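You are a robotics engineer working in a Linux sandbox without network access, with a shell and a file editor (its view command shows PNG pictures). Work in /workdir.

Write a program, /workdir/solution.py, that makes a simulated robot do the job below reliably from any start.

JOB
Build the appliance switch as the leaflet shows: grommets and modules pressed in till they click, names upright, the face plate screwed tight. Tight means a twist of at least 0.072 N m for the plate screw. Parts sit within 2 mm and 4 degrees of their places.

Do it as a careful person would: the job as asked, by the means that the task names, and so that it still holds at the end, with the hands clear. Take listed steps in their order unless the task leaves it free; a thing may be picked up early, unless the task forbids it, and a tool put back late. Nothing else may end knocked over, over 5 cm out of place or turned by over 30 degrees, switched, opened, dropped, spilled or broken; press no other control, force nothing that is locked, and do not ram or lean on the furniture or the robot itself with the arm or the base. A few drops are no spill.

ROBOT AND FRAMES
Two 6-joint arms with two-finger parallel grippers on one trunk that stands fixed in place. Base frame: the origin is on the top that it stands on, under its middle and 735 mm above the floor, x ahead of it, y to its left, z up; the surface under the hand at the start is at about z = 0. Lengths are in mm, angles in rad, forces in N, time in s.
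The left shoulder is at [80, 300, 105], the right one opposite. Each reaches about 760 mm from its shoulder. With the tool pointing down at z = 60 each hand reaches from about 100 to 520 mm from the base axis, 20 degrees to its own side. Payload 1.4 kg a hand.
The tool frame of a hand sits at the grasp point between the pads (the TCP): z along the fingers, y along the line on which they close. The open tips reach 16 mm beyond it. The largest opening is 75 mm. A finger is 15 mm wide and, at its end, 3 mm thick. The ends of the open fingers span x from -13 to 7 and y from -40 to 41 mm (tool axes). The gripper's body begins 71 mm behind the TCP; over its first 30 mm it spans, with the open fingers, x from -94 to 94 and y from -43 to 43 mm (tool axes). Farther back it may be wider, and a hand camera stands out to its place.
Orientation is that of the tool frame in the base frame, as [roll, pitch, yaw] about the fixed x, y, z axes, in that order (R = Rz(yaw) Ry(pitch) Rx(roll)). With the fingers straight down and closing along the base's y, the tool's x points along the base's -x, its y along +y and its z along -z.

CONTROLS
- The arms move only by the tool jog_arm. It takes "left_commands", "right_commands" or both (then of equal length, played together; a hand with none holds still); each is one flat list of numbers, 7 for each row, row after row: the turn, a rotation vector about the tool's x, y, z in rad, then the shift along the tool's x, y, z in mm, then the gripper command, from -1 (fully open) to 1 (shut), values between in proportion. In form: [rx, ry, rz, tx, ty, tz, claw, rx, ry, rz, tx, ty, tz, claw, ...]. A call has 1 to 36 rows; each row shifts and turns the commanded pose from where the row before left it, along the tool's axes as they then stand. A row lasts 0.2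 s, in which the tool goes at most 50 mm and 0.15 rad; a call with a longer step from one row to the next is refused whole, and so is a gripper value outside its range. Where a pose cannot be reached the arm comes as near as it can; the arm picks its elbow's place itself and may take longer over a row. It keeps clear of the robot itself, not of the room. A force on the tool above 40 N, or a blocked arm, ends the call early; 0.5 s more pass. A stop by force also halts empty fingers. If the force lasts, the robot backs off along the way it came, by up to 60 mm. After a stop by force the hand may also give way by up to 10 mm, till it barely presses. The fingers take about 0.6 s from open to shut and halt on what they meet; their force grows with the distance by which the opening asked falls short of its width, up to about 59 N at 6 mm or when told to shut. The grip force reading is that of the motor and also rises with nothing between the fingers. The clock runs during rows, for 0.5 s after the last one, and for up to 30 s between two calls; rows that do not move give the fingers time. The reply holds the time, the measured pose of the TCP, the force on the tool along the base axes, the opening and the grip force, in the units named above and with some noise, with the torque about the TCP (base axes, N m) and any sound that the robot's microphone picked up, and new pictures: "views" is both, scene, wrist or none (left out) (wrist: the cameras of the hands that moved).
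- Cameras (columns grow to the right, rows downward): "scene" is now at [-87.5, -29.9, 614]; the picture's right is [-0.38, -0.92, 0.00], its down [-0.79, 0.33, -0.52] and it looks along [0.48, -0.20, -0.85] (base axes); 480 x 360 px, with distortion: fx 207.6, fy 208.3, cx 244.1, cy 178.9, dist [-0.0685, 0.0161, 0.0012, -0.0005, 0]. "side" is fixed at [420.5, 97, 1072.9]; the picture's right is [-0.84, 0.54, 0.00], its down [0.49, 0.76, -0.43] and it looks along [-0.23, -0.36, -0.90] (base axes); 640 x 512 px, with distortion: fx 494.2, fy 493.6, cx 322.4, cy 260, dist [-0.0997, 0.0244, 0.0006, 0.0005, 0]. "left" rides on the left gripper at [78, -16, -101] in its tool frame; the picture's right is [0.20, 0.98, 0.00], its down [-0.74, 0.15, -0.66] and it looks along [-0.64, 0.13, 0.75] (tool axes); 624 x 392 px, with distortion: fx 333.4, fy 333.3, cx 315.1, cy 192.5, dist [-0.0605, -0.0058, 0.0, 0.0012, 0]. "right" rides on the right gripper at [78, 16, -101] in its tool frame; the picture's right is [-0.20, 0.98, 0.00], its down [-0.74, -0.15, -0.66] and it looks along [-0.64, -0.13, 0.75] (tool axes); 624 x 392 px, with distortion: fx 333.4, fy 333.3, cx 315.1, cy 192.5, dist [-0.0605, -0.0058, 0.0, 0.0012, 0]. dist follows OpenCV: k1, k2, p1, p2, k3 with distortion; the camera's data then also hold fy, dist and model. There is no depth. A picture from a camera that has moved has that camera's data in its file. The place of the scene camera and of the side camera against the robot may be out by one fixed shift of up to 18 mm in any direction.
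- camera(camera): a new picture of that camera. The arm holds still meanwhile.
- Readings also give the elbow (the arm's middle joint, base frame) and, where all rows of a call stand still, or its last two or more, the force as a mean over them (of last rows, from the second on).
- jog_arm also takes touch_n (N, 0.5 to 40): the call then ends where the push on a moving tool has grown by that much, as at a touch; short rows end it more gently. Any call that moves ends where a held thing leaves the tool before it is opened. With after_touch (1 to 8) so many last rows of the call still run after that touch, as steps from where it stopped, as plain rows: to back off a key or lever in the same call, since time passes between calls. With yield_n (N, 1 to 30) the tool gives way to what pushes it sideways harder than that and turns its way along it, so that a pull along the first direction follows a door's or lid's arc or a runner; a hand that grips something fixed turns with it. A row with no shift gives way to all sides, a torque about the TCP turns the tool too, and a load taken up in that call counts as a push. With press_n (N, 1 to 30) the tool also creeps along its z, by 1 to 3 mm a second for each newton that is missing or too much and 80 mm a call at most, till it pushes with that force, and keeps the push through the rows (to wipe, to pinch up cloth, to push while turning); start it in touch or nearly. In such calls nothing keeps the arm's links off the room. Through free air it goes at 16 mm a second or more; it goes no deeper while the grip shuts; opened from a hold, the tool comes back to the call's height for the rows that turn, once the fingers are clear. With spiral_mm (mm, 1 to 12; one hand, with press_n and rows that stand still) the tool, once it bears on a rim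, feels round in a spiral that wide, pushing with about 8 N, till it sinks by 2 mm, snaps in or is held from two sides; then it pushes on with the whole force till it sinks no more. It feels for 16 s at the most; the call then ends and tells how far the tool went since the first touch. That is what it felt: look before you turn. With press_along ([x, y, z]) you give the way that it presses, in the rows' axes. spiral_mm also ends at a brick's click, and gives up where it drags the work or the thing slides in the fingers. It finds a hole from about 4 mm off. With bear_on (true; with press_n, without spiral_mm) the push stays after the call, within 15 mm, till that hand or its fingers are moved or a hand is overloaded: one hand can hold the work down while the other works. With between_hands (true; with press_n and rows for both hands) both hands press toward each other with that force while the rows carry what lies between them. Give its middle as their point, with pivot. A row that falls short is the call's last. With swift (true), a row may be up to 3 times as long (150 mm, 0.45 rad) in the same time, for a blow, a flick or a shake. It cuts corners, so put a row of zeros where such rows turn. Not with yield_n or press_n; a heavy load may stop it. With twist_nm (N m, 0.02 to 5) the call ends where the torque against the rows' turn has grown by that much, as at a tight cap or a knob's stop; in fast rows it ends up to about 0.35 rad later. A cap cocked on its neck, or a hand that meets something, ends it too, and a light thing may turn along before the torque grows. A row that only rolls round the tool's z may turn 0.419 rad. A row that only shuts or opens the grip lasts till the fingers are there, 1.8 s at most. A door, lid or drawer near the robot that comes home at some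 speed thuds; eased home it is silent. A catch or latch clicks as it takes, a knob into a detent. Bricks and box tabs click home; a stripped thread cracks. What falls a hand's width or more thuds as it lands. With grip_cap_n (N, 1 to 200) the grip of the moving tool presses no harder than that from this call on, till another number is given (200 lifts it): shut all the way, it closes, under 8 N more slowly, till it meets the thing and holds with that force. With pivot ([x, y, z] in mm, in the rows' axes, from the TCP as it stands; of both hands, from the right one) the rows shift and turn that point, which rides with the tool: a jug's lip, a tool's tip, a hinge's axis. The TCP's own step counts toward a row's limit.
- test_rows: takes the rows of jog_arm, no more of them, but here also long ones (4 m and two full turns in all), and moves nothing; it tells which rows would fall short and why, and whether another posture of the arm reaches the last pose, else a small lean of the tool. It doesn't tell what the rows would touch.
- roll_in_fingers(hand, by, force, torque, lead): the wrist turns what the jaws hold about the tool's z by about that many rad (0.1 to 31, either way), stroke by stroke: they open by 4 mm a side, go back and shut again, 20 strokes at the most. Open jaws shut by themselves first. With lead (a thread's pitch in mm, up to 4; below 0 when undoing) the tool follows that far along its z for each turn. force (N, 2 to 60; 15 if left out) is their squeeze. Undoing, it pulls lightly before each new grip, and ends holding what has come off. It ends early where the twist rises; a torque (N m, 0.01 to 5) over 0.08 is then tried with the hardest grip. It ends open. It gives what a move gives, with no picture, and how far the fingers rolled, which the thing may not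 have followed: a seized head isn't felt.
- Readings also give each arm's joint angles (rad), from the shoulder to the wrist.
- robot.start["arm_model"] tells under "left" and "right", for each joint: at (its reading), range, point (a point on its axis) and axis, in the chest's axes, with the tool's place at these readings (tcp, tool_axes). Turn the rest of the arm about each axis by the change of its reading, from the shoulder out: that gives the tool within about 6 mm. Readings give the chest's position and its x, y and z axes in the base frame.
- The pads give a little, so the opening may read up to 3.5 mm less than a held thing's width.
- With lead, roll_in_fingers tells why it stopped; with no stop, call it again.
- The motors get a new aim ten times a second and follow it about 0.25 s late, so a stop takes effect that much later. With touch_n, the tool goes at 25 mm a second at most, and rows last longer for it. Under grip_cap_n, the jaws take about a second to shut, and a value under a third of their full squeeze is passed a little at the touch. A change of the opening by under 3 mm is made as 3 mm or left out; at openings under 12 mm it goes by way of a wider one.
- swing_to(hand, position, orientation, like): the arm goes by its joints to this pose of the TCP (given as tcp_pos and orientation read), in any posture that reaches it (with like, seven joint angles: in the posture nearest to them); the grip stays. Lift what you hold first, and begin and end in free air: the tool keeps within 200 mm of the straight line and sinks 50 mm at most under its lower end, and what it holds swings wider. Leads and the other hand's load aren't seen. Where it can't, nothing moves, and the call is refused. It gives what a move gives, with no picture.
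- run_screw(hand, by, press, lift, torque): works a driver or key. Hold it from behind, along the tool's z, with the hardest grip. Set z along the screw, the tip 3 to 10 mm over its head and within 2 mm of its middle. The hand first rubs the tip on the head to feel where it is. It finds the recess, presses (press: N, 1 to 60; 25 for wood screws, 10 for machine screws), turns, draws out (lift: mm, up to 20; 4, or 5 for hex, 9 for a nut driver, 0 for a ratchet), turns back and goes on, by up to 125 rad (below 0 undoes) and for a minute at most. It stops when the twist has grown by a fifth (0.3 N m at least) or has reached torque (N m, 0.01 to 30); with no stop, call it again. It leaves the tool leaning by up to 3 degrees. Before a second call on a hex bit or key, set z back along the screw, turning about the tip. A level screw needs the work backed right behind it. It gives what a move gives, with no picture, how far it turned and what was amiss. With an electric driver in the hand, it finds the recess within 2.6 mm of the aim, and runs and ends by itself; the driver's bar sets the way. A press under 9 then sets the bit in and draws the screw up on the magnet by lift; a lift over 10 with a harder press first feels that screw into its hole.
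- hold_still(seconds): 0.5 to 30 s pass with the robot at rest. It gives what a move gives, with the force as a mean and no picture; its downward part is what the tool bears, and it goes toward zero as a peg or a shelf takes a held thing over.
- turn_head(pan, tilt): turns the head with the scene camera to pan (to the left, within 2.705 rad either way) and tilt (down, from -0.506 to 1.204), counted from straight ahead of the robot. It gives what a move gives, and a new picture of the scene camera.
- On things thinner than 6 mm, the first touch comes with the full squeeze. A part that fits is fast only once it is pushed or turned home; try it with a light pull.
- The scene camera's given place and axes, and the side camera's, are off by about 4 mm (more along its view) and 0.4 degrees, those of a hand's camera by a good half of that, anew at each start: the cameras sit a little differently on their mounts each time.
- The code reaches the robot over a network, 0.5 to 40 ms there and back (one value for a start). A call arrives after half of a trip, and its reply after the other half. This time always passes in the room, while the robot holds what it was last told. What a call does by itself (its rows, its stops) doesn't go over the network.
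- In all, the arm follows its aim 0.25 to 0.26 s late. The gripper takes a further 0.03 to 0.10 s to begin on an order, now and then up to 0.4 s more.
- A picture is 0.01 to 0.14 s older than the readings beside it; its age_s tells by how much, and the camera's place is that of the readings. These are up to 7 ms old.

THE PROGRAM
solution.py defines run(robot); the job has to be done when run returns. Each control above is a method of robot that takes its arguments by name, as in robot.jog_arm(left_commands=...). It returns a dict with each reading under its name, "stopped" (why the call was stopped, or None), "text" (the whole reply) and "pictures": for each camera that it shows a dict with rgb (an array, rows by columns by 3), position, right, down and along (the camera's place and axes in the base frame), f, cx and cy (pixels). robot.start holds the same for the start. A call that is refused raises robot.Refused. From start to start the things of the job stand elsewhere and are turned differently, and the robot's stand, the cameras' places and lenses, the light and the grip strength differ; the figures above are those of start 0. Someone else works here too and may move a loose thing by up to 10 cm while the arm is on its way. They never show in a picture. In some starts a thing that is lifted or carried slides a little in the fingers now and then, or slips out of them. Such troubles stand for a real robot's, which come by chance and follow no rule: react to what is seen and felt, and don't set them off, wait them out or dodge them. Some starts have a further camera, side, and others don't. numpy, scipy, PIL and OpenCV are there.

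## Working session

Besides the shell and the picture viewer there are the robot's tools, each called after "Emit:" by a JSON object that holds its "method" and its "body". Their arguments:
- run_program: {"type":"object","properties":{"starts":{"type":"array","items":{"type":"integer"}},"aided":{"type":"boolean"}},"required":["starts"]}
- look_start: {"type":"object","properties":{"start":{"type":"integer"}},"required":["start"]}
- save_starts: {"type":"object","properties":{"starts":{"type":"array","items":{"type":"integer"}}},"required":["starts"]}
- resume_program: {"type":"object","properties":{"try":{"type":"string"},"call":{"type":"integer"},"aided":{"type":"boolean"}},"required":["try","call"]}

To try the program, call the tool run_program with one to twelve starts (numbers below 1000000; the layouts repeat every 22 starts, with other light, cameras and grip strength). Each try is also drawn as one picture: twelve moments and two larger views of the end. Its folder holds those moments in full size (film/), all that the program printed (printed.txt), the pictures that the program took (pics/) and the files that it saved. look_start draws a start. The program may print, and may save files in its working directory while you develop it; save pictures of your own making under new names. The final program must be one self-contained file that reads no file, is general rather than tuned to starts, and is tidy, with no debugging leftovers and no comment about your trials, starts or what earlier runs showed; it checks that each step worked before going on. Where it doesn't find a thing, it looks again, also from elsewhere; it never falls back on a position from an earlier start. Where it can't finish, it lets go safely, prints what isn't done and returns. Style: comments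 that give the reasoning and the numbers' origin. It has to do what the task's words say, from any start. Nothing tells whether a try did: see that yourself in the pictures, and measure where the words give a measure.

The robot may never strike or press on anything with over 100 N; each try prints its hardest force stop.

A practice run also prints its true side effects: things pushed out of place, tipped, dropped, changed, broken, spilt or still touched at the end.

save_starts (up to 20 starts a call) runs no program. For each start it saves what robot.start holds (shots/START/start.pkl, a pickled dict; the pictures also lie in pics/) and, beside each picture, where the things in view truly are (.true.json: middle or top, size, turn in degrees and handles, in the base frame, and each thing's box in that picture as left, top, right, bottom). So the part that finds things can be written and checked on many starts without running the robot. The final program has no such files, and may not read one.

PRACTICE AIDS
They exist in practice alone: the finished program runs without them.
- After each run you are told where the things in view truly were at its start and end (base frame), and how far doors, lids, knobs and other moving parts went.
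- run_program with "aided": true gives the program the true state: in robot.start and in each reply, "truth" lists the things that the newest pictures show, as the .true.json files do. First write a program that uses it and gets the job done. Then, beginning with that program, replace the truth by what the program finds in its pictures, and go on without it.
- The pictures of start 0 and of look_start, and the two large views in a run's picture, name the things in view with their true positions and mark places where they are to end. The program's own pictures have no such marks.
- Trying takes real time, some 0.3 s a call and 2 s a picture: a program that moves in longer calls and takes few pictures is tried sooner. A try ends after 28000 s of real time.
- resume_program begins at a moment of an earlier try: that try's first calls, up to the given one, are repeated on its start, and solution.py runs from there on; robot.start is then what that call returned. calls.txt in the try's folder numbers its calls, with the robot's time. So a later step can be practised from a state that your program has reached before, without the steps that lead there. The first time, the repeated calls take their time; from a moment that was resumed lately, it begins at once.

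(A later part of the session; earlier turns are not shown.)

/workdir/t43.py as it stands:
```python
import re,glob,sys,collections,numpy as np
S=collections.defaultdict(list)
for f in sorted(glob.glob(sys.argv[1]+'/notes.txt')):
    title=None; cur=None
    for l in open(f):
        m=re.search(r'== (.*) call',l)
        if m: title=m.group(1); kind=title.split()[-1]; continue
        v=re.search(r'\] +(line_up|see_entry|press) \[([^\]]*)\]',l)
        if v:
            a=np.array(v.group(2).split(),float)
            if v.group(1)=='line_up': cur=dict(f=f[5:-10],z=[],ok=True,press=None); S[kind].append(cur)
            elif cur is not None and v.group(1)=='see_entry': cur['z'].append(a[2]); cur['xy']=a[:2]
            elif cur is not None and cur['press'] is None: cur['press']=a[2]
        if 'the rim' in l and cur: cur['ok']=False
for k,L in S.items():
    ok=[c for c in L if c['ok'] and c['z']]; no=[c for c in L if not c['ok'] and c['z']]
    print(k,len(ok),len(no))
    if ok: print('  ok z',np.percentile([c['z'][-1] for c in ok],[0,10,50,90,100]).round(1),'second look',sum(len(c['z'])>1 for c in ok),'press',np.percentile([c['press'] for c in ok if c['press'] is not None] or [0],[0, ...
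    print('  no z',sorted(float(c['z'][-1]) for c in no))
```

Emit:
{"method": "run_program", "body": {"starts": [48,49,50,51,52,53,54,55,58,59,63,64], "aided": true}}

```text
start 48: the program ran to its end; ended at 1545 s after 880 calls; force stops 0; side effects: none; picture: runs/030_start48/film.png
truly, at the start (base frame, mm): grid yoke middle [157.0, -119.0, 22.0], turned -82.0 degrees; grid yoke middle [234.0, -109.0, 22.0], turned -82.0 degrees; face plate middle [360.0, -91.0, 22.0], turned -82.0 degrees; cable grommet middle [390.0, -454.0, 8.0], turned -69.0 degrees; cable grommet middle [379.0, -519.0, 8.0], turned -90.0 degrees; oven switch module middle [329.0, -518.0, 17.0], turned -103.0 degrees; hob switch module middle [154.0, -497.0, 17.0], turned -74.0 degrees; hood switch module middle [398.0, -641.0, 17.0], turned -88.0 degrees; boiling tap switch module middle [189.0, -418.0, 17.0], turned -124.0 degrees; fridge switch module middle [242.0, -577.0, 17.0], turned -85.0 degrees; freezer switch module middle [358.0, -586.0, 17.0], turned -66.0 degrees; dishwasher switch module middle [250.0, -451.0, 17.0], turned -87.0 degrees; wine cooler switch module middle [322.0, -449.0, 17.0], turned -100.0 degrees; leg socket middle [356.0, 243.0, 28.0], turned -90.0 degrees; levelling foot middle [465.0, 243.0, 21.0], turned -90.0 degrees; socket block middle [310.0, 243.0, 9.0], turned -90.0 degrees
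truly, at the end (base frame, mm): grid yoke middle [323.0, -294.0, 52.0], turned -90.0 degrees; grid yoke middle [387.0, -294.0, 52.0], turned -90.0 degrees; face plate middle [355.0, -294.0, 64.0], turned -90.0 degrees; cable grommet middle [367.0, -266.0, 23.0], turned -129.0 degrees; cable grommet middle [367.0, -322.0, 23.0], turned 31.0 degrees; oven switch module middle [387.0, -254.0, 56.0], turned -90.0 degrees; hob switch module middle [387.0, -281.0, 56.0], turned -90.0 degrees; hood switch module middle [387.0, -308.0, 56.0], turned -90.0 degrees; boiling tap switch module middle [387.0, -335.0, 56.0], turned -90.0 degrees; fridge switch module middle [323.0, -254.0, 56.0], turned -91.0 degrees; freezer switch module middle [323.0, -281.0, 56.0], turned -90.0 degrees; dishwasher switch module middle [323.0, -308.0, 56.0], turned -91.0 degrees; wine cooler switch module middle [323.0, -335.0, 56.0], turned -90.0 degrees; leg socket middle [356.0, 243.0, 28.0], turned -90.0 degrees; levelling foot middle [465.0, 243.0, 21.0], turned -90.0 degrees; socket block middle [310.0, 243.0, 9.0], turned -90.0 degrees
truly, parts that move: way bar (green end pushed in: it drives in; red: o slides from -5 (shut) to 5 (open) mm: 5 at the start, 5 to 5 on the way, 5 at the end; electric cross screwdriver shaft turns from 0 (shut) to 360 (open) degrees: -0 at the start, -0 to -0 on the way, -0 at the end
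face plate: stopped in row 8 (right hand): the held thing left the tool; the commanded pose is now the measured one
right screw: the fingers shut to 0.0 mm, which is no screw's head
right screw: the fingers shut to 0.0 mm, which is no screw's head
right screw: stopped in row 1 (right hand): the held thing left the tool; the commanded pose is now the measured one
right screw: the fingers shut to 0.0 mm, which is no screw's head
Stopped: right screw: given up. Not done: tightening the right screw.

start 49: the program ran to its end; ended at 1884 s after 996 calls; force stops 0; side effects: none; picture: runs/030_start49/film.png
truly, at the start (base frame, mm): grid yoke middle [165.0, -57.0, 22.0], turned -98.0 degrees; grid yoke middle [242.0, -69.0, 22.0], turned -98.0 degrees; face plate middle [368.0, -87.0, 22.0], turned -98.0 degrees; cable grommet middle [353.0, -442.0, 8.0], turned -98.0 degrees; cable grommet middle [398.0, -478.0, 8.0], turned -100.0 degrees; oven switch module middle [339.0, -499.0, 17.0], turned -96.0 degrees; hob switch module middle [142.0, -494.0, 17.0], turned -90.0 degrees; hood switch module middle [360.0, -675.0, 17.0], turned -99.0 degrees; boiling tap switch module middle [169.0, -426.0, 17.0], turned -109.0 degrees; fridge switch module middle [302.0, -640.0, 17.0], turned -98.0 degrees; freezer switch module middle [317.0, -578.0, 17.0], turned -75.0 degrees; dishwasher switch module middle [252.0, -548.0, 17.0], turned -69.0 degrees; wine cooler switch module middle [293.0, -448.0, 17.0], turned -78.0 degrees; leg socket middle [356.0, 243.0, 28.0], turned -90.0 degrees; levelling foot middle [465.0, 243.0, 21.0], turned -90.0 degrees; socket block middle [310.0, 243.0, 9.0], turned -90.0 degrees
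truly, at the end (base frame, mm): grid yoke middle [322.0, -294.0, 52.0], turned -91.0 degrees; grid yoke middle [386.0, -294.0, 52.0], turned -90.0 degrees; face plate middle [354.0, -294.0, 64.0], turned -90.0 degrees; cable grommet middle [366.0, -266.0, 23.0], turned -159.0 degrees; cable grommet middle [366.0, -322.0, 23.0], turned 19.0 degrees; oven switch module middle [386.0, -254.0, 56.0], turned -90.0 degrees; hob switch module middle [386.0, -281.0, 55.0], turned -91.0 degrees; hood switch module middle [386.0, -308.0, 55.0], turned -90.0 degrees; boiling tap switch module middle [385.0, -335.0, 55.0], turned -90.0 degrees; fridge switch module middle [323.0, -254.0, 56.0], turned -91.0 degrees; freezer switch module middle [322.0, -281.0, 56.0], turned -91.0 degrees; dishwasher switch module middle [322.0, -308.0, 56.0], turned -91.0 degrees; wine cooler switch module middle [322.0, -335.0, 56.0], turned -91.0 degrees; leg socket middle [356.0, 243.0, 28.0], turned -90.0 degrees; levelling foot middle [465.0, 243.0, 21.0], turned -90.0 degrees; socket block middle [310.0, 243.0, 9.0], turned -90.0 degrees
truly, parts that move: way bar (green end pushed in: it drives in; red: o slides from -5 (shut) to 5 (open) mm: 5 at the start, 5 to 5 on the way, 5 at the end
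face plate: it keeps standing on the rim
face plate: it keeps standing on the rim
The switch is built.

start 50: the program ran to its end; ended at 2092 s after 1012 calls; force stops 0; side effects: none; picture: runs/030_start50/film.png
truly, at the start (base frame, mm): grid yoke middle [171.0, -64.0, 22.0], turned -93.0 degrees; grid yoke middle [249.0, -69.0, 22.0], turned -93.0 degrees; face plate middle [375.0, -76.0, 22.0], turned -93.0 degrees; cable grommet middle [402.0, -461.0, 8.0], turned -79.0 degrees; cable grommet middle [384.0, -511.0, 8.0], turned -84.0 degrees; oven switch module middle [386.0, -557.0, 17.0], turned -97.0 degrees; hob switch module middle [121.0, -514.0, 17.0], turned -119.0 degrees; hood switch module middle [211.0, -569.0, 17.0], turned -60.0 degrees; boiling tap switch module middle [163.0, -352.0, 17.0], turned -59.0 degrees; fridge switch module middle [153.0, -590.0, 17.0], turned -91.0 degrees; freezer switch module middle [319.0, -599.0, 17.0], turned -96.0 degrees; dishwasher switch module middle [304.0, -505.0, 17.0], turned -109.0 degrees; wine cooler switch module middle [327.0, -456.0, 17.0], turned -103.0 degrees; leg socket middle [356.0, 243.0, 28.0], turned -90.0 degrees; levelling foot middle [465.0, 243.0, 21.0], turned -90.0 degrees; socket block middle [310.0, 243.0, 9.0], turned -90.0 degrees
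truly, at the end (base frame, mm): grid yoke middle [322.0, -294.0, 52.0], turned -90.0 degrees; grid yoke middle [386.0, -294.0, 52.0], turned -90.0 degrees; face plate middle [354.0, -294.0, 64.0], turned -89.0 degrees; cable grommet middle [366.0, -266.0, 23.0], turned -138.0 degrees; cable grommet middle [366.0, -322.0, 23.0], turned 7.0 degrees; oven switch module middle [386.0, -254.0, 56.0], turned -91.0 degrees; hob switch module middle [386.0, -281.0, 56.0], turned -90.0 degrees; hood switch module middle [387.0, -308.0, 56.0], turned -90.0 degrees; boiling tap switch module middle [387.0, -335.0, 55.0], turned -90.0 degrees; fridge switch module middle [322.0, -254.0, 56.0], turned -91.0 degrees; freezer switch module middle [322.0, -281.0, 55.0], turned -90.0 degrees; dishwasher switch module middle [322.0, -308.0, 56.0], turned -91.0 degrees; wine cooler switch module middle [322.0, -335.0, 56.0], turned -90.0 degrees; leg socket middle [356.0, 243.0, 28.0], turned -90.0 degrees; levelling foot middle [465.0, 243.0, 21.0], turned -90.0 degrees; socket block middle [310.0, 243.0, 9.0], turned -90.0 degrees
truly, parts that move: way bar (green end pushed in: it drives in; red: o slides from -5 (shut) to 5 (open) mm: 5 at the start, 5 to 5 on the way, 5 at the end; electric cross screwdriver shaft turns from 0 (shut) to 360 (open) degrees: -0 at the start, -0 to -0 on the way, -0 at the end
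face plate: stopped in row 5 (right hand): the held thing left the tool; the commanded pose is now the measured one
face plate: it is not home yet
The switch is built.

start 51: the program ran to its end; ended at 2188 s after 1052 calls; force stops 0; side effects: none; picture: runs/030_start51/film.png
truly, at the start (base frame, mm): grid yoke middle [178.0, -97.0, 22.0], turned -87.0 degrees; grid yoke middle [255.0, -92.0, 22.0], turned -87.0 degrees; face plate middle [382.0, -85.0, 22.0], turned -87.0 degrees; cable grommet middle [398.0, -461.0, 8.0], turned -95.0 degrees; cable grommet middle [390.0, -513.0, 8.0], turned -90.0 degrees; oven switch module middle [341.0, -517.0, 17.0], turned -95.0 degrees; hob switch module middle [213.0, -575.0, 17.0], turned -91.0 degrees; hood switch module middle [378.0, -608.0, 17.0], turned -68.0 degrees; boiling tap switch module middle [186.0, -368.0, 17.0], turned -83.0 degrees; fridge switch module middle [272.0, -643.0, 17.0], turned -129.0 degrees; freezer switch module middle [312.0, -590.0, 17.0], turned -95.0 degrees; dishwasher switch module middle [185.0, -501.0, 17.0], turned -100.0 degrees; wine cooler switch module middle [293.0, -457.0, 17.0], turned -73.0 degrees; leg socket middle [356.0, 243.0, 28.0], turned -90.0 degrees; levelling foot middle [465.0, 243.0, 21.0], turned -90.0 degrees; socket block middle [310.0, 243.0, 9.0], turned -90.0 degrees
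truly, at the end (base frame, mm): grid yoke middle [322.0, -294.0, 52.0], turned -90.0 degrees; grid yoke middle [386.0, -294.0, 52.0], turned -90.0 degrees; face plate middle [354.0, -294.0, 64.0], turned -89.0 degrees; cable grommet middle [366.0, -266.0, 23.0], turned -156.0 degrees; cable grommet middle [366.0, -322.0, 23.0], turned -30.0 degrees; oven switch module middle [386.0, -253.0, 55.0], turned -90.0 degrees; hob switch module middle [386.0, -280.0, 55.0], turned -90.0 degrees; hood switch module middle [386.0, -307.0, 55.0], turned -90.0 degrees; boiling tap switch module middle [386.0, -334.0, 55.0], turned -90.0 degrees; fridge switch module middle [322.0, -254.0, 55.0], turned -90.0 degrees; freezer switch module middle [322.0, -281.0, 55.0], turned -90.0 degrees; dishwasher switch module middle [322.0, -308.0, 56.0], turned -91.0 degrees; wine cooler switch module middle [322.0, -335.0, 55.0], turned -90.0 degrees; leg socket middle [356.0, 243.0, 28.0], turned -90.0 degrees; levelling foot middle [465.0, 243.0, 21.0], turned -90.0 degrees; socket block middle [310.0, 243.0, 9.0], turned -90.0 degrees
truly, parts that move: way bar (green end pushed in: it drives in; red: o slides from -5 (shut) to 5 (open) mm: 5 at the start, 5 to 5 on the way, 5 at the end; electric cross screwdriver shaft turns from 0 (shut) to 360 (open) degrees: -0 at the start, -0 to -0 on the way, -0 at the end
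The switch is built.

start 52: the program ran to its end; ended at 1886 s after 945 calls; force stops 0; side effects: none; picture: runs/030_start52/film.png
truly, at the start (base frame, mm): grid yoke middle [214.0, -59.0, 22.0], turned -98.0 degrees; grid yoke middle [291.0, -69.0, 22.0], turned -98.0 degrees; face plate middle [417.0, -86.0, 22.0], turned -98.0 degrees; cable grommet middle [408.0, -469.0, 8.0], turned -92.0 degrees; cable grommet middle [408.0, -520.0, 8.0], turned -114.0 degrees; oven switch module middle [342.0, -519.0, 17.0], turned -84.0 degrees; hob switch module middle [252.0, -569.0, 17.0], turned -63.0 degrees; hood switch module middle [353.0, -667.0, 17.0], turned -121.0 degrees; boiling tap switch module middle [159.0, -365.0, 17.0], turned -84.0 degrees; fridge switch module middle [143.0, -602.0, 17.0], turned -75.0 degrees; freezer switch module middle [399.0, -580.0, 17.0], turned -96.0 degrees; dishwasher switch module middle [179.0, -505.0, 17.0], turned -68.0 degrees; wine cooler switch module middle [297.0, -466.0, 17.0], turned -111.0 degrees; plate screw middle [475.0, -546.0, 21.0], turned -72.0 degrees; leg socket middle [356.0, 243.0, 28.0], turned -90.0 degrees; levelling foot middle [465.0, 243.0, 21.0], turned -90.0 degrees
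truly, at the end (base frame, mm): grid yoke middle [323.0, -294.0, 52.0], turned -90.0 degrees; grid yoke middle [387.0, -295.0, 52.0], turned -91.0 degrees; face plate middle [355.0, -295.0, 64.0], turned -90.0 degrees; cable grommet middle [367.0, -267.0, 23.0], turned -153.0 degrees; cable grommet middle [366.0, -323.0, 23.0], turned 7.0 degrees; oven switch module middle [388.0, -254.0, 56.0], turned -91.0 degrees; hob switch module middle [387.0, -281.0, 56.0], turned -91.0 degrees; hood switch module middle [386.0, -308.0, 56.0], turned -91.0 degrees; boiling tap switch module middle [386.0, -335.0, 56.0], turned -91.0 degrees; fridge switch module middle [323.0, -254.0, 56.0], turned -91.0 degrees; freezer switch module middle [323.0, -281.0, 56.0], turned -91.0 degrees; dishwasher switch module middle [322.0, -308.0, 56.0], turned -91.0 degrees; wine cooler switch module middle [322.0, -335.0, 57.0], turned -91.0 degrees; leg socket middle [356.0, 243.0, 28.0], turned -90.0 degrees; levelling foot middle [465.0, 243.0, 21.0], turned -90.0 degrees; socket block middle [310.0, 243.0, 9.0], turned -90.0 degrees
truly, parts that move: way bar (green end pushed in: it drives in; red: o slides from -5 (shut) to 5 (open) mm: 5 at the start, 5 to 5 on the way, 5 at the end
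The switch is built.

start 53: the program ran to its end; ended at 2062 s after 1019 calls; force stops 0; side effects: none; picture: runs/030_start53/film.png
truly, at the start (base frame, mm): grid yoke middle [187.0, -91.0, 22.0], turned -85.0 degrees; grid yoke middle [265.0, -85.0, 22.0], turned -85.0 degrees; face plate middle [392.0, -75.0, 22.0], turned -85.0 degrees; cable grommet middle [398.0, -441.0, 8.0], turned -86.0 degrees; cable grommet middle [385.0, -495.0, 8.0], turned -86.0 degrees; oven switch module middle [328.0, -517.0, 17.0], turned -104.0 degrees; hob switch module middle [182.0, -582.0, 17.0], turned -113.0 degrees; hood switch module middle [306.0, -639.0, 17.0], turned -106.0 degrees; boiling tap switch module middle [141.0, -389.0, 17.0], turned -84.0 degrees; fridge switch module middle [225.0, -637.0, 17.0], turned -122.0 degrees; freezer switch module middle [295.0, -584.0, 17.0], turned -61.0 degrees; dishwasher switch module middle [176.0, -463.0, 17.0], turned -112.0 degrees; wine cooler switch module middle [278.0, -462.0, 17.0], turned -85.0 degrees; leg socket middle [356.0, 243.0, 28.0], turned -90.0 degrees; levelling foot middle [465.0, 243.0, 21.0], turned -90.0 degrees; socket block middle [310.0, 243.0, 9.0], turned -90.0 degrees
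truly, at the end (base frame, mm): grid yoke middle [323.0, -298.0, 52.0], turned -89.0 degrees; grid yoke middle [387.0, -298.0, 52.0], turned -89.0 degrees; face plate middle [355.0, -299.0, 64.0], turned -90.0 degrees; cable grommet middle [367.0, -270.0, 23.0], turned -144.0 degrees; cable grommet middle [367.0, -326.0, 23.0], turned 36.0 degrees; oven switch module middle [386.0, -257.0, 56.0], turned -90.0 degrees; hob switch module middle [387.0, -284.0, 56.0], turned -89.0 degrees; hood switch module middle [387.0, -311.0, 55.0], turned -90.0 degrees; boiling tap switch module middle [388.0, -338.0, 55.0], turned -90.0 degrees; fridge switch module middle [323.0, -258.0, 56.0], turned -89.0 degrees; freezer switch module middle [323.0, -285.0, 56.0], turned -90.0 degrees; dishwasher switch module middle [323.0, -312.0, 56.0], turned -90.0 degrees; wine cooler switch module middle [324.0, -339.0, 56.0], turned -89.0 degrees; leg socket middle [356.0, 243.0, 28.0], turned -90.0 degrees; levelling foot middle [465.0, 243.0, 21.0], turned -90.0 degrees; socket block middle [310.0, 243.0, 9.0], turned -90.0 degrees
truly, parts that move: way bar (green end pushed in: it drives in; red: o slides from -5 (shut) to 5 (open) mm: 5 at the start, 5 to 5 on the way, 5 at the end; electric cross screwdriver shaft turns from 0 (shut) to 360 (open) degrees: -0 at the start, -0 to -0 on the way, -0 at the end
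wine module: the module is not where it was seen
left screw: it keeps standing on the rim
right screw: the hand has been pushed off the screw
The switch is built.

start 54: the program ran to its end; ended at 1960 s after 942 calls; force stops 0; side effects: none; picture: runs/030_start54/film.png
truly, at the start (base frame, mm): grid yoke middle [169.0, -83.0, 22.0], turned -87.0 degrees; grid yoke middle [247.0, -79.0, 22.0], turned -87.0 degrees; face plate middle [374.0, -73.0, 22.0], turned -87.0 degrees; cable grommet middle [388.0, -456.0, 8.0], turned -105.0 degrees; cable grommet middle [389.0, -528.0, 8.0], turned -102.0 degrees; oven switch module middle [298.0, -515.0, 17.0], turned -58.0 degrees; hob switch module middle [169.0, -540.0, 17.0], turned -110.0 degrees; hood switch module middle [338.0, -675.0, 17.0], turned -103.0 degrees; boiling tap switch module middle [185.0, -420.0, 17.0], turned -109.0 degrees; fridge switch module middle [237.0, -579.0, 17.0], turned -121.0 degrees; freezer switch module middle [357.0, -604.0, 17.0], turned -73.0 degrees; dishwasher switch module middle [227.0, -484.0, 17.0], turned -88.0 degrees; wine cooler switch module middle [306.0, -442.0, 17.0], turned -89.0 degrees; leg socket middle [356.0, 243.0, 28.0], turned -90.0 degrees; levelling foot middle [465.0, 243.0, 21.0], turned -90.0 degrees; socket block middle [310.0, 243.0, 9.0], turned -90.0 degrees
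truly, at the end (base frame, mm): grid yoke middle [323.0, -294.0, 52.0], turned -91.0 degrees; grid yoke middle [387.0, -294.0, 52.0], turned -90.0 degrees; face plate middle [355.0, -294.0, 64.0], turned -90.0 degrees; cable grommet middle [367.0, -266.0, 23.0], turned -165.0 degrees; cable grommet middle [367.0, -322.0, 23.0], turned 47.0 degrees; oven switch module middle [387.0, -254.0, 56.0], turned -91.0 degrees; hob switch module middle [387.0, -281.0, 56.0], turned -90.0 degrees; hood switch module middle [387.0, -308.0, 56.0], turned -90.0 degrees; boiling tap switch module middle [387.0, -335.0, 55.0], turned -90.0 degrees; fridge switch module middle [323.0, -254.0, 56.0], turned -90.0 degrees; freezer switch module middle [323.0, -281.0, 56.0], turned -90.0 degrees; dishwasher switch module middle [323.0, -308.0, 56.0], turned -90.0 degrees; wine cooler switch module middle [322.0, -335.0, 56.0], turned -90.0 degrees; leg socket middle [356.0, 243.0, 28.0], turned -90.0 degrees; levelling foot middle [465.0, 243.0, 21.0], turned -90.0 degrees; socket block middle [310.0, 243.0, 9.0], turned -90.0 degrees
The switch is built.

start 55: the program ran to its end; ended at 1883 s after 940 calls; force stops 0; side effects: none; picture: runs/030_start55/film.png
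truly, at the start (base frame, mm): grid yoke middle [187.0, -98.0, 22.0], turned -90.0 degrees; grid yoke middle [265.0, -99.0, 22.0], turned -90.0 degrees; face plate middle [392.0, -100.0, 22.0], turned -90.0 degrees; cable grommet middle [352.0, -447.0, 8.0], turned -85.0 degrees; cable grommet middle [392.0, -528.0, 8.0], turned -83.0 degrees; oven switch module middle [307.0, -511.0, 17.0], turned -77.0 degrees; hob switch module middle [256.0, -575.0, 17.0], turned -85.0 degrees; hood switch module middle [393.0, -592.0, 17.0], turned -103.0 degrees; boiling tap switch module middle [182.0, -467.0, 17.0], turned -78.0 degrees; fridge switch module middle [208.0, -647.0, 17.0], turned -94.0 degrees; freezer switch module middle [335.0, -571.0, 17.0], turned -101.0 degrees; dishwasher switch module middle [220.0, -517.0, 17.0], turned -80.0 degrees; wine cooler switch module middle [272.0, -445.0, 17.0], turned -82.0 degrees; leg socket middle [356.0, 243.0, 28.0], turned -90.0 degrees; levelling foot middle [465.0, 243.0, 21.0], turned -90.0 degrees; socket block middle [310.0, 243.0, 9.0], turned -90.0 degrees
truly, at the end (base frame, mm): grid yoke middle [322.0, -294.0, 52.0], turned -90.0 degrees; grid yoke middle [386.0, -294.0, 52.0], turned -90.0 degrees; face plate middle [354.0, -294.0, 64.0], turned -90.0 degrees; cable grommet middle [366.0, -266.0, 23.0], turned -144.0 degrees; cable grommet middle [366.0, -322.0, 23.0], turned 37.0 degrees; oven switch module middle [385.0, -254.0, 55.0], turned -90.0 degrees; hob switch module middle [386.0, -281.0, 55.0], turned -90.0 degrees; hood switch module middle [386.0, -308.0, 56.0], turned -90.0 degrees; boiling tap switch module middle [385.0, -335.0, 55.0], turned -90.0 degrees; fridge switch module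 middle [322.0, -254.0, 56.0], turned -91.0 degrees; freezer switch module middle [322.0, -281.0, 55.0], turned -90.0 degrees; dishwasher switch module middle [321.0, -308.0, 56.0], turned -90.0 degrees; wine cooler switch module middle [322.0, -335.0, 55.0], turned -90.0 degrees; leg socket middle [356.0, 243.0, 28.0], turned -90.0 degrees; levelling foot middle [465.0, 243.0, 21.0], turned -90.0 degrees; socket block middle [310.0, 243.0, 9.0], turned -90.0 degrees
truly, parts that move: way bar (green end pushed in: it drives in; red: o slides from -5 (shut) to 5 (open) mm: 5 at the start, 5 to 5 on the way, 5 at the end
The switch is built.

start 58: the program ran to its end; ended at 2178 s after 1037 calls; force stops 0; side effects: none; picture: runs/030_start58/film.png
truly, at the start (base frame, mm): grid yoke middle [105.0, -62.0, 22.0], turned -98.0 degrees; grid yoke middle [182.0, -73.0, 22.0], turned -98.0 degrees; face plate middle [308.0, -92.0, 22.0], turned -98.0 degrees; cable grommet middle [390.0, -455.0, 8.0], turned -90.0 degrees; cable grommet middle [364.0, -508.0, 8.0], turned -81.0 degrees; oven switch module middle [311.0, -504.0, 17.0], turned -98.0 degrees; hob switch module middle [163.0, -523.0, 17.0], turned -67.0 degrees; hood switch module middle [325.0, -630.0, 17.0], turned -70.0 degrees; boiling tap switch module middle [172.0, -332.0, 17.0], turned -84.0 degrees; fridge switch module middle [148.0, -619.0, 17.0], turned -57.0 degrees; freezer switch module middle [246.0, -467.0, 17.0], turned -99.0 degrees; dishwasher switch module middle [186.0, -399.0, 17.0], turned -99.0 degrees; wine cooler switch module middle [328.0, -446.0, 17.0], turned -88.0 degrees; leg socket middle [356.0, 243.0, 28.0], turned -90.0 degrees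; levelling foot middle [465.0, 243.0, 21.0], turned -90.0 degrees; socket block middle [310.0, 243.0, 9.0], turned -90.0 degrees
truly, at the end (base frame, mm): grid yoke middle [322.0, -294.0, 52.0], turned -90.0 degrees; grid yoke middle [386.0, -294.0, 52.0], turned -90.0 degrees; face plate middle [354.0, -294.0, 64.0], turned -90.0 degrees; cable grommet middle [366.0, -266.0, 23.0], turned -150.0 degrees; cable grommet middle [366.0, -322.0, 23.0], turned 10.0 degrees; oven switch module middle [386.0, -254.0, 55.0], turned -90.0 degrees; hob switch module middle [386.0, -281.0, 55.0], turned -90.0 degrees; hood switch module middle [386.0, -308.0, 55.0], turned -90.0 degrees; boiling tap switch module middle [386.0, -335.0, 56.0], turned -90.0 degrees; fridge switch module middle [322.0, -254.0, 56.0], turned -91.0 degrees; freezer switch module middle [322.0, -281.0, 55.0], turned -90.0 degrees; dishwasher switch module middle [322.0, -308.0, 55.0], turned -90.0 degrees; wine cooler switch module middle [322.0, -335.0, 55.0], turned -91.0 degrees; leg socket middle [356.0, 243.0, 28.0], turned -90.0 degrees; levelling foot middle [465.0, 243.0, 21.0], turned -90.0 degrees; socket block middle [310.0, 243.0, 9.0], turned -90.0 degrees
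truly, parts that move: way bar (green end pushed in: it drives in; red: o slides from -5 (shut) to 5 (open) mm: 5 at the start, 5 to 5 on the way, 5 at the end; electric cross screwdriver shaft turns from 0 (shut) to 360 (open) degrees: -0 at the start, -0 to -0 on the way, -0 at the end
left screw: the twist does not rise
The switch is built.

start 59: the program ran to its end; ended at 1055 s after 670 calls; force stops 1, the hardest at 40 N; side effects: none; picture: runs/030_start59/film.png
truly, at the start (base frame, mm): grid yoke middle [111.0, -110.0, 22.0], turned -84.0 degrees; grid yoke middle [188.0, -102.0, 22.0], turned -84.0 degrees; face plate middle [315.0, -89.0, 22.0], turned -84.0 degrees; cable grommet middle [343.0, -452.0, 8.0], turned -102.0 degrees; cable grommet middle [378.0, -515.0, 8.0], turned -57.0 degrees; oven switch module middle [316.0, -501.0, 17.0], turned -84.0 degrees; hob switch module middle [180.0, -590.0, 17.0], turned -105.0 degrees; hood switch module middle [277.0, -665.0, 17.0], turned -88.0 degrees; boiling tap switch module middle [202.0, -362.0, 17.0], turned -94.0 degrees; fridge switch module middle [113.0, -583.0, 17.0], turned -108.0 degrees; freezer switch module middle [177.0, -486.0, 17.0], turned -90.0 degrees; dishwasher switch module middle [290.0, -557.0, 17.0], turned -111.0 degrees; wine cooler switch module middle [284.0, -443.0, 17.0], turned -93.0 degrees; leg socket middle [356.0, 243.0, 28.0], turned -90.0 degrees; levelling foot middle [465.0, 243.0, 21.0], turned -90.0 degrees; socket block middle [310.0, 243.0, 9.0], turned -90.0 degrees
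truly, at the end (base frame, mm): grid yoke middle [323.0, -294.0, 52.0], turned -90.0 degrees; grid yoke middle [387.0, -295.0, 52.0], turned -90.0 degrees; face plate middle [355.0, -294.0, 64.0], turned -90.0 degrees; cable grommet middle [367.0, -266.0, 23.0], turned -163.0 degrees; cable grommet middle [367.0, -322.0, 23.0], turned 34.0 degrees; oven switch module middle [387.0, -254.0, 56.0], turned -90.0 degrees; hob switch module middle [387.0, -281.0, 56.0], turned -90.0 degrees; hood switch module middle [387.0, -308.0, 56.0], turned -90.0 degrees; boiling tap switch module middle [388.0, -335.0, 56.0], turned -90.0 degrees; fridge switch module middle [323.0, -254.0, 56.0], turned -90.0 degrees; freezer switch module middle [323.0, -281.0, 56.0], turned -91.0 degrees; dishwasher switch module middle [323.0, -308.0, 56.0], turned -91.0 degrees; wine cooler switch module middle [324.0, -335.0, 56.0], turned -90.0 degrees; leg socket middle [356.0, 243.0, 28.0], turned -90.0 degrees; levelling foot middle [465.0, 243.0, 21.0], turned -90.0 degrees; socket block middle [310.0, 243.0, 9.0], turned -90.0 degrees
right grommet: the grommet is not where it was seen
left screw: the fingers shut to 0.0 mm, which is no screw's head
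left screw: the fingers shut to 0.0 mm, which is no screw's head
left screw: stopped in row 1 (right hand): the force on the tool passed its limit at 40 N (the readings are from after the stop); the commanded pose is now the measured one
left screw: the fingers shut to 0.0 mm, which is no screw's head
Stopped: left screw: given up. Not done: tightening the left screw, tightening the right screw.

start 63: the program ran to its end; ended at 1713 s after 881 calls; force stops 0; side effects: none; picture: runs/030_start63/film.png
truly, at the start (base frame, mm): grid yoke middle [182.0, -102.0, 22.0], turned -90.0 degrees; grid yoke middle [260.0, -102.0, 22.0], turned -90.0 degrees; face plate middle [387.0, -103.0, 22.0], turned -90.0 degrees; cable grommet middle [354.0, -448.0, 8.0], turned -115.0 degrees; cable grommet middle [384.0, -521.0, 8.0], turned -107.0 degrees; oven switch module middle [296.0, -503.0, 17.0], turned -90.0 degrees; hob switch module middle [134.0, -477.0, 17.0], turned -61.0 degrees; hood switch module middle [319.0, -669.0, 17.0], turned -72.0 degrees; boiling tap switch module middle [181.0, -356.0, 17.0], turned -62.0 degrees; fridge switch module middle [197.0, -620.0, 17.0], turned -92.0 degrees; freezer switch module middle [364.0, -597.0, 17.0], turned -55.0 degrees; dishwasher switch module middle [299.0, -581.0, 17.0], turned -74.0 degrees; wine cooler switch module middle [225.0, -445.0, 17.0], turned -124.0 degrees; leg socket middle [356.0, 243.0, 28.0], turned -90.0 degrees; levelling foot middle [465.0, 243.0, 21.0], turned -90.0 degrees; socket block middle [310.0, 243.0, 9.0], turned -90.0 degrees
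truly, at the end (base frame, mm): grid yoke middle [323.0, -294.0, 52.0], turned -90.0 degrees; grid yoke middle [387.0, -294.0, 52.0], turned -90.0 degrees; face plate middle [355.0, -294.0, 64.0], turned -90.0 degrees; cable grommet middle [367.0, -266.0, 23.0], turned -174.0 degrees; cable grommet middle [367.0, -322.0, 23.0], turned 14.0 degrees; oven switch module middle [387.0, -254.0, 56.0], turned -90.0 degrees; hob switch module middle [387.0, -281.0, 55.0], turned -90.0 degrees; hood switch module middle [387.0, -308.0, 56.0], turned -91.0 degrees; boiling tap switch module middle [387.0, -335.0, 56.0], turned -90.0 degrees; fridge switch module middle [323.0, -254.0, 56.0], turned -91.0 degrees; freezer switch module middle [323.0, -281.0, 56.0], turned -91.0 degrees; dishwasher switch module middle [323.0, -308.0, 55.0], turned -91.0 degrees; wine cooler switch module middle [323.0, -335.0, 56.0], turned -90.0 degrees; leg socket middle [356.0, 243.0, 28.0], turned -90.0 degrees; levelling foot middle [465.0, 243.0, 21.0], turned -90.0 degrees; socket block middle [310.0, 243.0, 9.0], turned -90.0 degrees
The switch is built.

start 64: the program ran to its end; ended at 2104 s after 1067 calls; force stops 0; side effects: none; picture: runs/030_start64/film.png
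truly, at the start (base frame, mm): grid yoke middle [175.0, -88.0, 22.0], turned -90.0 degrees; grid yoke middle [253.0, -89.0, 22.0], turned -90.0 degrees; face plate middle [380.0, -90.0, 22.0], turned -90.0 degrees; cable grommet middle [429.0, -449.0, 8.0], turned -112.0 degrees; cable grommet middle [425.0, -506.0, 8.0], turned -115.0 degrees; oven switch module middle [187.0, -419.0, 17.0], turned -90.0 degrees; hob switch module middle [182.0, -543.0, 17.0], turned -102.0 degrees; hood switch module middle [302.0, -652.0, 17.0], turned -104.0 degrees; boiling tap switch module middle [233.0, -470.0, 17.0], turned -90.0 degrees; fridge switch module middle [143.0, -593.0, 17.0], turned -107.0 degrees; freezer switch module middle [308.0, -516.0, 17.0], turned -104.0 degrees; dishwasher switch module middle [117.0, -418.0, 17.0], turned -105.0 degrees; wine cooler switch module middle [305.0, -440.0, 17.0], turned -94.0 degrees; leg socket middle [356.0, 243.0, 28.0], turned -90.0 degrees; levelling foot middle [465.0, 243.0, 21.0], turned -90.0 degrees; socket block middle [310.0, 243.0, 9.0], turned -90.0 degrees
truly, at the end (base frame, mm): grid yoke middle [323.0, -293.0, 52.0], turned -90.0 degrees; grid yoke middle [387.0, -293.0, 52.0], turned -90.0 degrees; face plate middle [355.0, -293.0, 64.0], turned -89.0 degrees; cable grommet middle [367.0, -265.0, 23.0], turned -172.0 degrees; cable grommet middle [367.0, -321.0, 23.0], turned -24.0 degrees; oven switch module middle [386.0, -253.0, 55.0], turned -90.0 degrees; hob switch module middle [386.0, -280.0, 55.0], turned -90.0 degrees; hood switch module middle [387.0, -307.0, 56.0], turned -89.0 degrees; boiling tap switch module middle [387.0, -334.0, 56.0], turned -89.0 degrees; fridge switch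 module middle [323.0, -253.0, 56.0], turned -90.0 degrees; freezer switch module middle [323.0, -280.0, 56.0], turned -91.0 degrees; dishwasher switch module middle [323.0, -307.0, 55.0], turned -91.0 degrees; wine cooler switch module middle [323.0, -334.0, 56.0], turned -90.0 degrees; leg socket middle [356.0, 243.0, 28.0], turned -90.0 degrees; levelling foot middle [465.0, 243.0, 21.0], turned -90.0 degrees; socket block middle [310.0, 243.0, 9.0], turned -90.0 degrees
truly, parts that move: way bar (green end pushed in: it drives in; red: o slides from -5 (shut) to 5 (open) mm: 5 at the start, 5 to 5 on the way, 5 at the end; electric cross screwdriver shaft turns from 0 (shut) to 360 (open) degrees: -0 at the start, -0 to -0 on the way, -0 at the end
The switch is built.
```

```bash
cd /workdir && cat > t45.py <<'EOF'
import pickle,glob,sys,numpy as np
for d in sorted(glob.glob(sys.argv[1])):
    L=pickle.load(open(d+'/log.pkl','rb'))['log']; last={}
    out=[]
    for i,(n,k,r) in enumerate(L):
        t=r.get('truth') or []
        t=t['things'] if isinstance(t,dict) else t
        for x in t:
            if 'screw' in x['name'] and 'driver' not in x['name'] and 'block' not in x['name']:
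                c=np.round(x['centre']).astype(int)
                if abs(c[0]-355)<120 and abs(c[1]+295)<120 and c[2]<75: 
                    s='L' if c[1]>-295 else 'R'
                    if s not in last or abs(last[s]-c).max()>0: out.append(f'{i}{s}{c.tolist()}')
                    last[s]=c
    print(d[5:],' '.join(out[-7:]))
EOF
python3 t45.py 'runs/030_*'; python3 t43.py 'runs/030_*'
```

```text
030_start48 838R[357, -348, 62] 839R[356, -348, 62] 842R[355, -348, 62] 854R[356, -348, 62] 858L[355, -234, 62] 858R[357, -347, 62] 873R[358, -347, 62]
030_start49 865L[354, -234, 62] 865R[354, -355, 68] 866R[354, -355, 66] 886R[354, -355, 65] 905R[354, -355, 64] 932R[354, -355, 63] 954R[354, -355, 62]
030_start50 835L[354, -234, 62] 876R[355, -355, 66] 894R[354, -355, 66] 900R[354, -355, 65] 928R[354, -355, 64] 951R[354, -355, 63] 969R[354, -355, 62]
030_start51 892L[354, -234, 62] 897R[354, -354, 67] 933R[354, -354, 66] 954R[354, -354, 65] 973R[354, -354, 64] 993R[354, -354, 63] 1012R[354, -354, 62]
030_start52 789L[355, -234, 62] 826R[355, -355, 67] 827R[355, -355, 66] 854R[355, -355, 65] 872R[355, -355, 64] 894R[355, -355, 63] 912R[355, -355, 62]
030_start53 907R[354, -354, 65] 932R[354, -354, 64] 949L[355, -238, 62] 949R[356, -358, 64] 954L[354, -238, 62] 955R[356, -358, 63] 983R[356, -358, 62]
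030_start54 748L[355, -234, 63] 768L[355, -234, 62] 811R[355, -355, 66] 835R[355, -355, 65] 856R[355, -355, 64] 879R[355, -355, 63] 900R[355, -355, 62]
030_start55 768L[354, -234, 62] 791R[354, -355, 67] 811R[354, -355, 66] 834R[354, -355, 65] 854R[354, -355, 64] 880R[354, -355, 63] 906R[354, -355, 62]
030_start58 829L[354, -234, 62] 850R[354, -355, 67] 914R[354, -355, 66] 934R[354, -355, 65] 956R[354, -355, 64] 976R[354, -355, 63] 999R[354, -355, 62]
030_start59 637L[349, -230, 62] 640L[349, -231, 62] 641L[349, -232, 62] 643L[349, -230, 62] 644L[349, -231, 62] 663L[350, -230, 62] 664L[349, -230, 62]
030_start63 720L[355, -234, 62] 751R[355, -355, 67] 758R[355, -355, 66] 777R[355, -355, 65] 795R[355, -355, 64] 816R[355, -355, 63] 836R[355, -355, 62]
030_start64 957R[355, -353, 65] 981R[355, -353, 64] 1002R[355, -353, 63] 1012R[355, -353, 64] 1013R[355, -353, 63] 1036R[355, -353, 62] 1053R[355, -354, 62]
grommet 24 3
  ok z [-6.4 -5.8 -3.4 -2.6 -2.3] second look 9 press [-1.1 -0.6  0.4  1.   1.9]
  no z [-2.1, -1.9, -1.4]
yoke 24 0
  ok z [-7.4 -5.2 -3.9 -2.9 -2.2] second look 1 press [-0.4  0.1  0.3  2.   7. ]
  no z []
module 96 1
  ok z [-6.2 -5.2 -4.  -2.6 -2.2] second look 16 press [-1.8 -0.9 -0.2  0.5  1.6]
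  no z [-0.2]
plate 12 13
  ok z [-3.1 -3.1 -2.4 -1.7 -1.4] second look 1 press [0. 0. 0. 0. 0.]
  no z [-0.1, -0.0, 0.5, 0.6, 0.6, 1.1, 1.2, 1.3, 1.4, 1.6, 1.7, 1.8, 1.8]
screw 24 21
  ok z [-9.4 -7.8 -5.7 -4.9 -4.2] second look 3 press [-4.6 -4.  -1.4 -0.8  1.1]
  no z [-2.7, -2.3, -2.2, -1.9, -1.8, -1.6, -1.6, -1.4, -1.4, -1.3, -1.3, -1.3, -1.3, -1.2, -1.1, -1.1, -1.0, 0.4, 0.7, 0.8, 1.1]
```

```bash
cd /workdir && for s in 48 59; do echo "--- $s"; awk '/== left screw/{p=1} p' runs/030_start$s/notes.txt | grep -v "confirm\| held [01]\|stroke" | cut -c1-170 | head -60; done
```

```text
--- 48
[542 v141 783s] == left screw call 542
[542 v141 783s]   plan_grasp [ 446. -457.   10.] yaw -19 z [ 0.   -0.2  -0.98] aside 0 open 23 room 3.2
[562 v145 820s]   shut_on 7.80 55.30 held [ 3.3  0.  28.1] off -0.80
[566 v146 824s]   find_held 1.00 n5 [ -0.8  -0.9  -0.1 -35.7  35.9   2.4] 7.80
[566 v146 824s]   pick_screw done
[568 v147 829s]   see_box [0.76, 0.71, 0.71, 0.58, 0.47, 0.9] [-0.1  0.9  1.2  3.  -2.7 -4.8]
[575 v148 847s]   see_box [0.7, 0.73, 0.73, 0.44, 0.41, 0.79] [-0.1 -0.2  0.9  5.7  2.1 -7.6]
[578 v149 855s]   see_box [0.69, 0.72, 0.72, 0.43, 0.39, 0.78] [-0.  -0.1  0.9  4.   0.8 -7.8]
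[578 v149 855s]   line_up [  0.9  -0.2   8.6  -3.7 -38.3  -1. ] shift [0. 0.]
[580 v150 859s]   see_box [0.7, 0.7, 0.7, 0.38, 0.54, 0.81] [-0.5 -0.9  0.2  3.   4.4 -7.6]
[580 v150 859s]   see_entry [ -0.2  -0.4  -1.8 -12.5   5.2  -0.6]
[582 v151 862s]   see_box [0.66, 0.69, 0.69, 0.51, 0.42, 0.77] [-1.  -0.7  0.4  1.6  3.4 -6.9]
[582 v151 862s]   see_entry [ -0.1  -0.6  -7.1 -14.7  14.8  -2.1]
[585 v151 867s]   press [ 0.1 -0.1 -1.3 -3.4 -2.   2.1]  F 2.20
[589 v151 871s]   insert done
[589 v151 871s]   sits True
[589 v151 871s] == right screw call 589
[589 v151 871s]   plan_grasp [ 454. -496.   12.] yaw -19 z [ 0.   -0.2  -0.98] aside 0 open 23 room 3.2
[611 v156 910s]   shut_on 7.80 55.50 held [ 3.2 -0.  28.2] off 0.24
[615 v157 914s]   find_held 1.00 n5 [ -0.9  -1.2   0.  -40.6  37.5   0.8] 7.80
[615 v157 914s]   pick_screw done
[617 v158 918s]   see_box [0.79, 0.93] [-1.   1.   0.7  0.9 -1.3 -0.8]
[624 v159 935s]   see_box [0.79, 0.91] [-1.2 -0.2  0.5  1.2 -1.3 -4. ]
[629 v160 946s]   see_box [0.79, 0.92] [-1.3  0.   0.8  1.1  0.1 -5.9]
[636 v161 963s]   see_box [0.81, 0.92] [-0.8  0.1  0.3  1.8 -1.7 -3.9]
[638 v161 969s]   line_up [  1.2  -0.2   8.5  -7.  -33.3   1.1] shift [0. 0.]
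[640 v162 971s]   see_box [0.76, 0.78, 0.78, 0.56, 0.42, 0.91] [-1.7  0.2  0.2  0.8  2.6 -4.4]
[640 v162 971s]   see_entry [ 0.5  0.3 -2.   1.2  0.2  3.3]
[642 v163 974s]   see_box [0.72, 0.77, 0.77, 0.57, 0.49, 0.9] [-1.7  0.  -0.3 -0.1  3.4 -3. ]
[642 v163 974s]   see_entry [ 0.2  0.3 -1.8  1.   1.7  1.9]
[645 v163 979s]   enter on the rim
[645 v163 979s]   insert done
[647 v164 981s]   see_box [0.79, 0.9] [-0.9 -0.1  0.8 -1.3 -0.9 -2.4]
[654 v165 998s]   see_box [0.79, 0.92] [-1.4 -0.2  0.5  1.   1.4 -5. ]
[654 v165 998s]   line_up [  1.3  -0.    8.8 -12.6 -32.1  -0.7] shift [ 0.99 -0.31]
[656 v166 1000s]   see_box [0.74, 0.74, 0.74, 0.54, 0.51, 0.85] [-1.3  1.  -0.1  2.2  2.3 -3.6]
[656 v166 1000s]   see_entry [ 0.3 -0.4 -5.7 -2.5 19.2  2. ]
[659 v166 1005s]   press [ 0.3 -0.6 -1.3 -6.3  3.3  1. ]  F 5.50
[663 v166 1009s]   insert done
[663 v166 1009s]   sits True
[663 v166 1009s] == tighten left screw call 663
[665 v167 1011s]   see_box [0.76, 0.75, 0.75, 0.39, 0.47, 0.88] [-2.1  0.4  1.1  0.2  7.  -5.7]
[775 v167 1356s]   !! send stopped in row 24 (right hand): the torque grew by the amount asked; the commanded pose is now the measured one
[780 v167 1370s]   !! send stopped in row 11 (right hand): the torque grew by the amount asked; the commanded pose is now the measured one
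[789 v167 1385s]   tighten done
[792 v167 1388s] == tighten right screw call 792
[794 v168 1390s]   see_box [0.79, 0.91] [-1.4  1.1  1.5  4.1  1.6 -4.4]
[821 v168 1449s]   !! send stopped in row 3 (right hand): the held thing left the tool; the commanded pose is now the measured one
[826 v168 1455s]   !! tighten the fingers shut to 0.0 mm, which is no screw's head
[831 v169 1462s]   see_box [0.71, 0.78, 0.78, 0.46, 0.42, 0.93] [-2.5  0.3  0.6  2.4  6.3 -4.7]
[843 v169 1482s]   !! tighten the fingers shut to 0.0 mm, which is no screw's head
[848 v170 1489s]   see_box [0.7, 0.76, 0.78, 0.44, 0.5, 0.93] [-2.1  0.1  0.5  0.5  5.  -4.7]
[859 v170 1508s]   !! send stopped in row 1 (right hand): the held thing left the tool; the commanded pose is now the measured one
[864 v171 1515s]   see_box [0.71, 0.77, 0.77, 0.38, 0.54, 0.92] [-1.6  1.3  0.7  4.3  5.8 -2.5]
[875 v171 1535s]   !! tighten the fingers shut to 0.0 mm, which is no screw's head
--- 59
[509 v131 777s] == left screw call 509
[509 v131 777s]   plan_grasp [ 438. -462.   10.] yaw -22 z [ 0.   -0.2  -0.98] aside 0 open 23 room 3.2
[527 v136 808s]   shut_on 7.70 57.30 held [ 3.3 -0.  29.2] off 0.24
[531 v137 812s]   find_held 0.85 n5 [  0.4   1.2   2.8  57.  -68.1  -0.6] 7.70
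[531 v137 812s]   pick_screw done
[533 v138 817s]   see_box [0.78, 0.92] [0.  1.6 0.5 7.1 0.8 5.2]
[536 v139 823s]   see_box [0.77, 0.77, 0.77, 0.6, 0.49, 0.96] [-0.3  0.6  0.5  8.8  0.9 -0.7]
[539 v140 830s]   see_box [0.78, 0.93] [-0.3  1.   0.6  8.2  1.3  2.8]
[547 v141 850s]   see_box [0.79, 0.94] [-0.   1.2  0.6  6.4  0.8  2.7]
[552 v141 864s]   line_up [  1.    0.4   8.1   3.2 -27.8   0.4] shift [0. 0.]
[554 v142 866s]   see_box [0.74, 0.71, 0.71, 0.48, 0.61, 0.84] [-1.   1.   0.5  9.6  7.9 -2.8]
[554 v142 866s]   see_entry [ -0.7  -0.   -7.  -15.7  16.3   7.6]
[557 v142 871s]   press [-0.6  1.3 -2.2 -9.3  3.3  6.9]  F 1.20
[561 v142 875s]   insert done
[561 v142 875s]   sits True
[561 v142 875s] == right screw call 561
[561 v142 875s]   plan_grasp [ 444. -503.   11.] yaw -22 z [ 0.   -0.2  -0.98] aside 0 open 23 room 3.2
[573 v146 894s]   shut_on 7.70 58.50 held [ 2.8 -0.  29.3] off 0.19
[577 v147 898s]   find_held 1.00 n5 [ -0.1  -0.    0.7 -18.8 -28.2  -1.4] 7.70
[577 v147 898s]   pick_screw done
[579 v148 902s]   see_box [0.8, 0.96] [-0.5  0.1  0.5 -4.8  1.  15.7]
[581 v149 905s]   see_box [0.76, 0.77, 0.77, 0.5, 0.51, 0.96] [-0.7 -0.5  0.5 -3.9  0.7 13.5]
[587 v150 921s]   see_box [0.81, 0.95] [-0.7 -0.2  0.4 -4.   0.2 13.5]
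[587 v150 921s]   line_up [  1.3  -0.4   8.2 -15.6 -31.7   0.5] shift [0. 0.]
[589 v151 923s]   see_box [0.78, 0.78, 0.78, 0.65, 0.46, 0.89] [-1.5 -0.8  0.5 -1.4  5.5  8.6]
[589 v151 923s]   see_entry [-0.  -0.2 -6.4 -9.7 14.4  3.9]
[592 v151 928s]   press [ 0.6 -0.6 -3.9 -4.1  6.1 -0.9]  F 3.00
[596 v151 932s]   insert done
[596 v151 932s]   sits True
[596 v151 932s] == tighten left screw call 596
[598 v152 934s]   see_box [0.76, 0.74, 0.72, 0.61, 0.5, 0.93] [-1.7  2.   0.5  5.2  3.2 17.9]
[611 v152 956s]   !! tighten the fingers shut to 0.0 mm, which is no screw's head
[616 v153 963s]   see_box [0.7, 0.72, 0.72, 0.45, 0.53, 0.89] [-1.1  0.1  0.4  2.9  2.9  6.9]
[628 v153 984s]   !! tighten the fingers shut to 0.0 mm, which is no screw's head
[633 v154 992s]   see_box [0.72, 0.71, 0.71, 0.55, 0.52, 0.88] [-0.6  0.9  0.2  4.7  0.8  0.9]
[644 v154 1011s]   !! send stopped in row 1 (right hand): the force on the tool passed its limit at 40 N (the readings are from after the stop); the commanded pose is now
[649 v155 1018s]   see_box [0.68, 0.69, 0.69, 0.58, 0.45, 0.88] [-0.9  0.2  0.3  2.1  1.3  1.1]
[665 v155 1044s]   !! tighten the fingers shut to 0.0 mm, which is no screw's head
```

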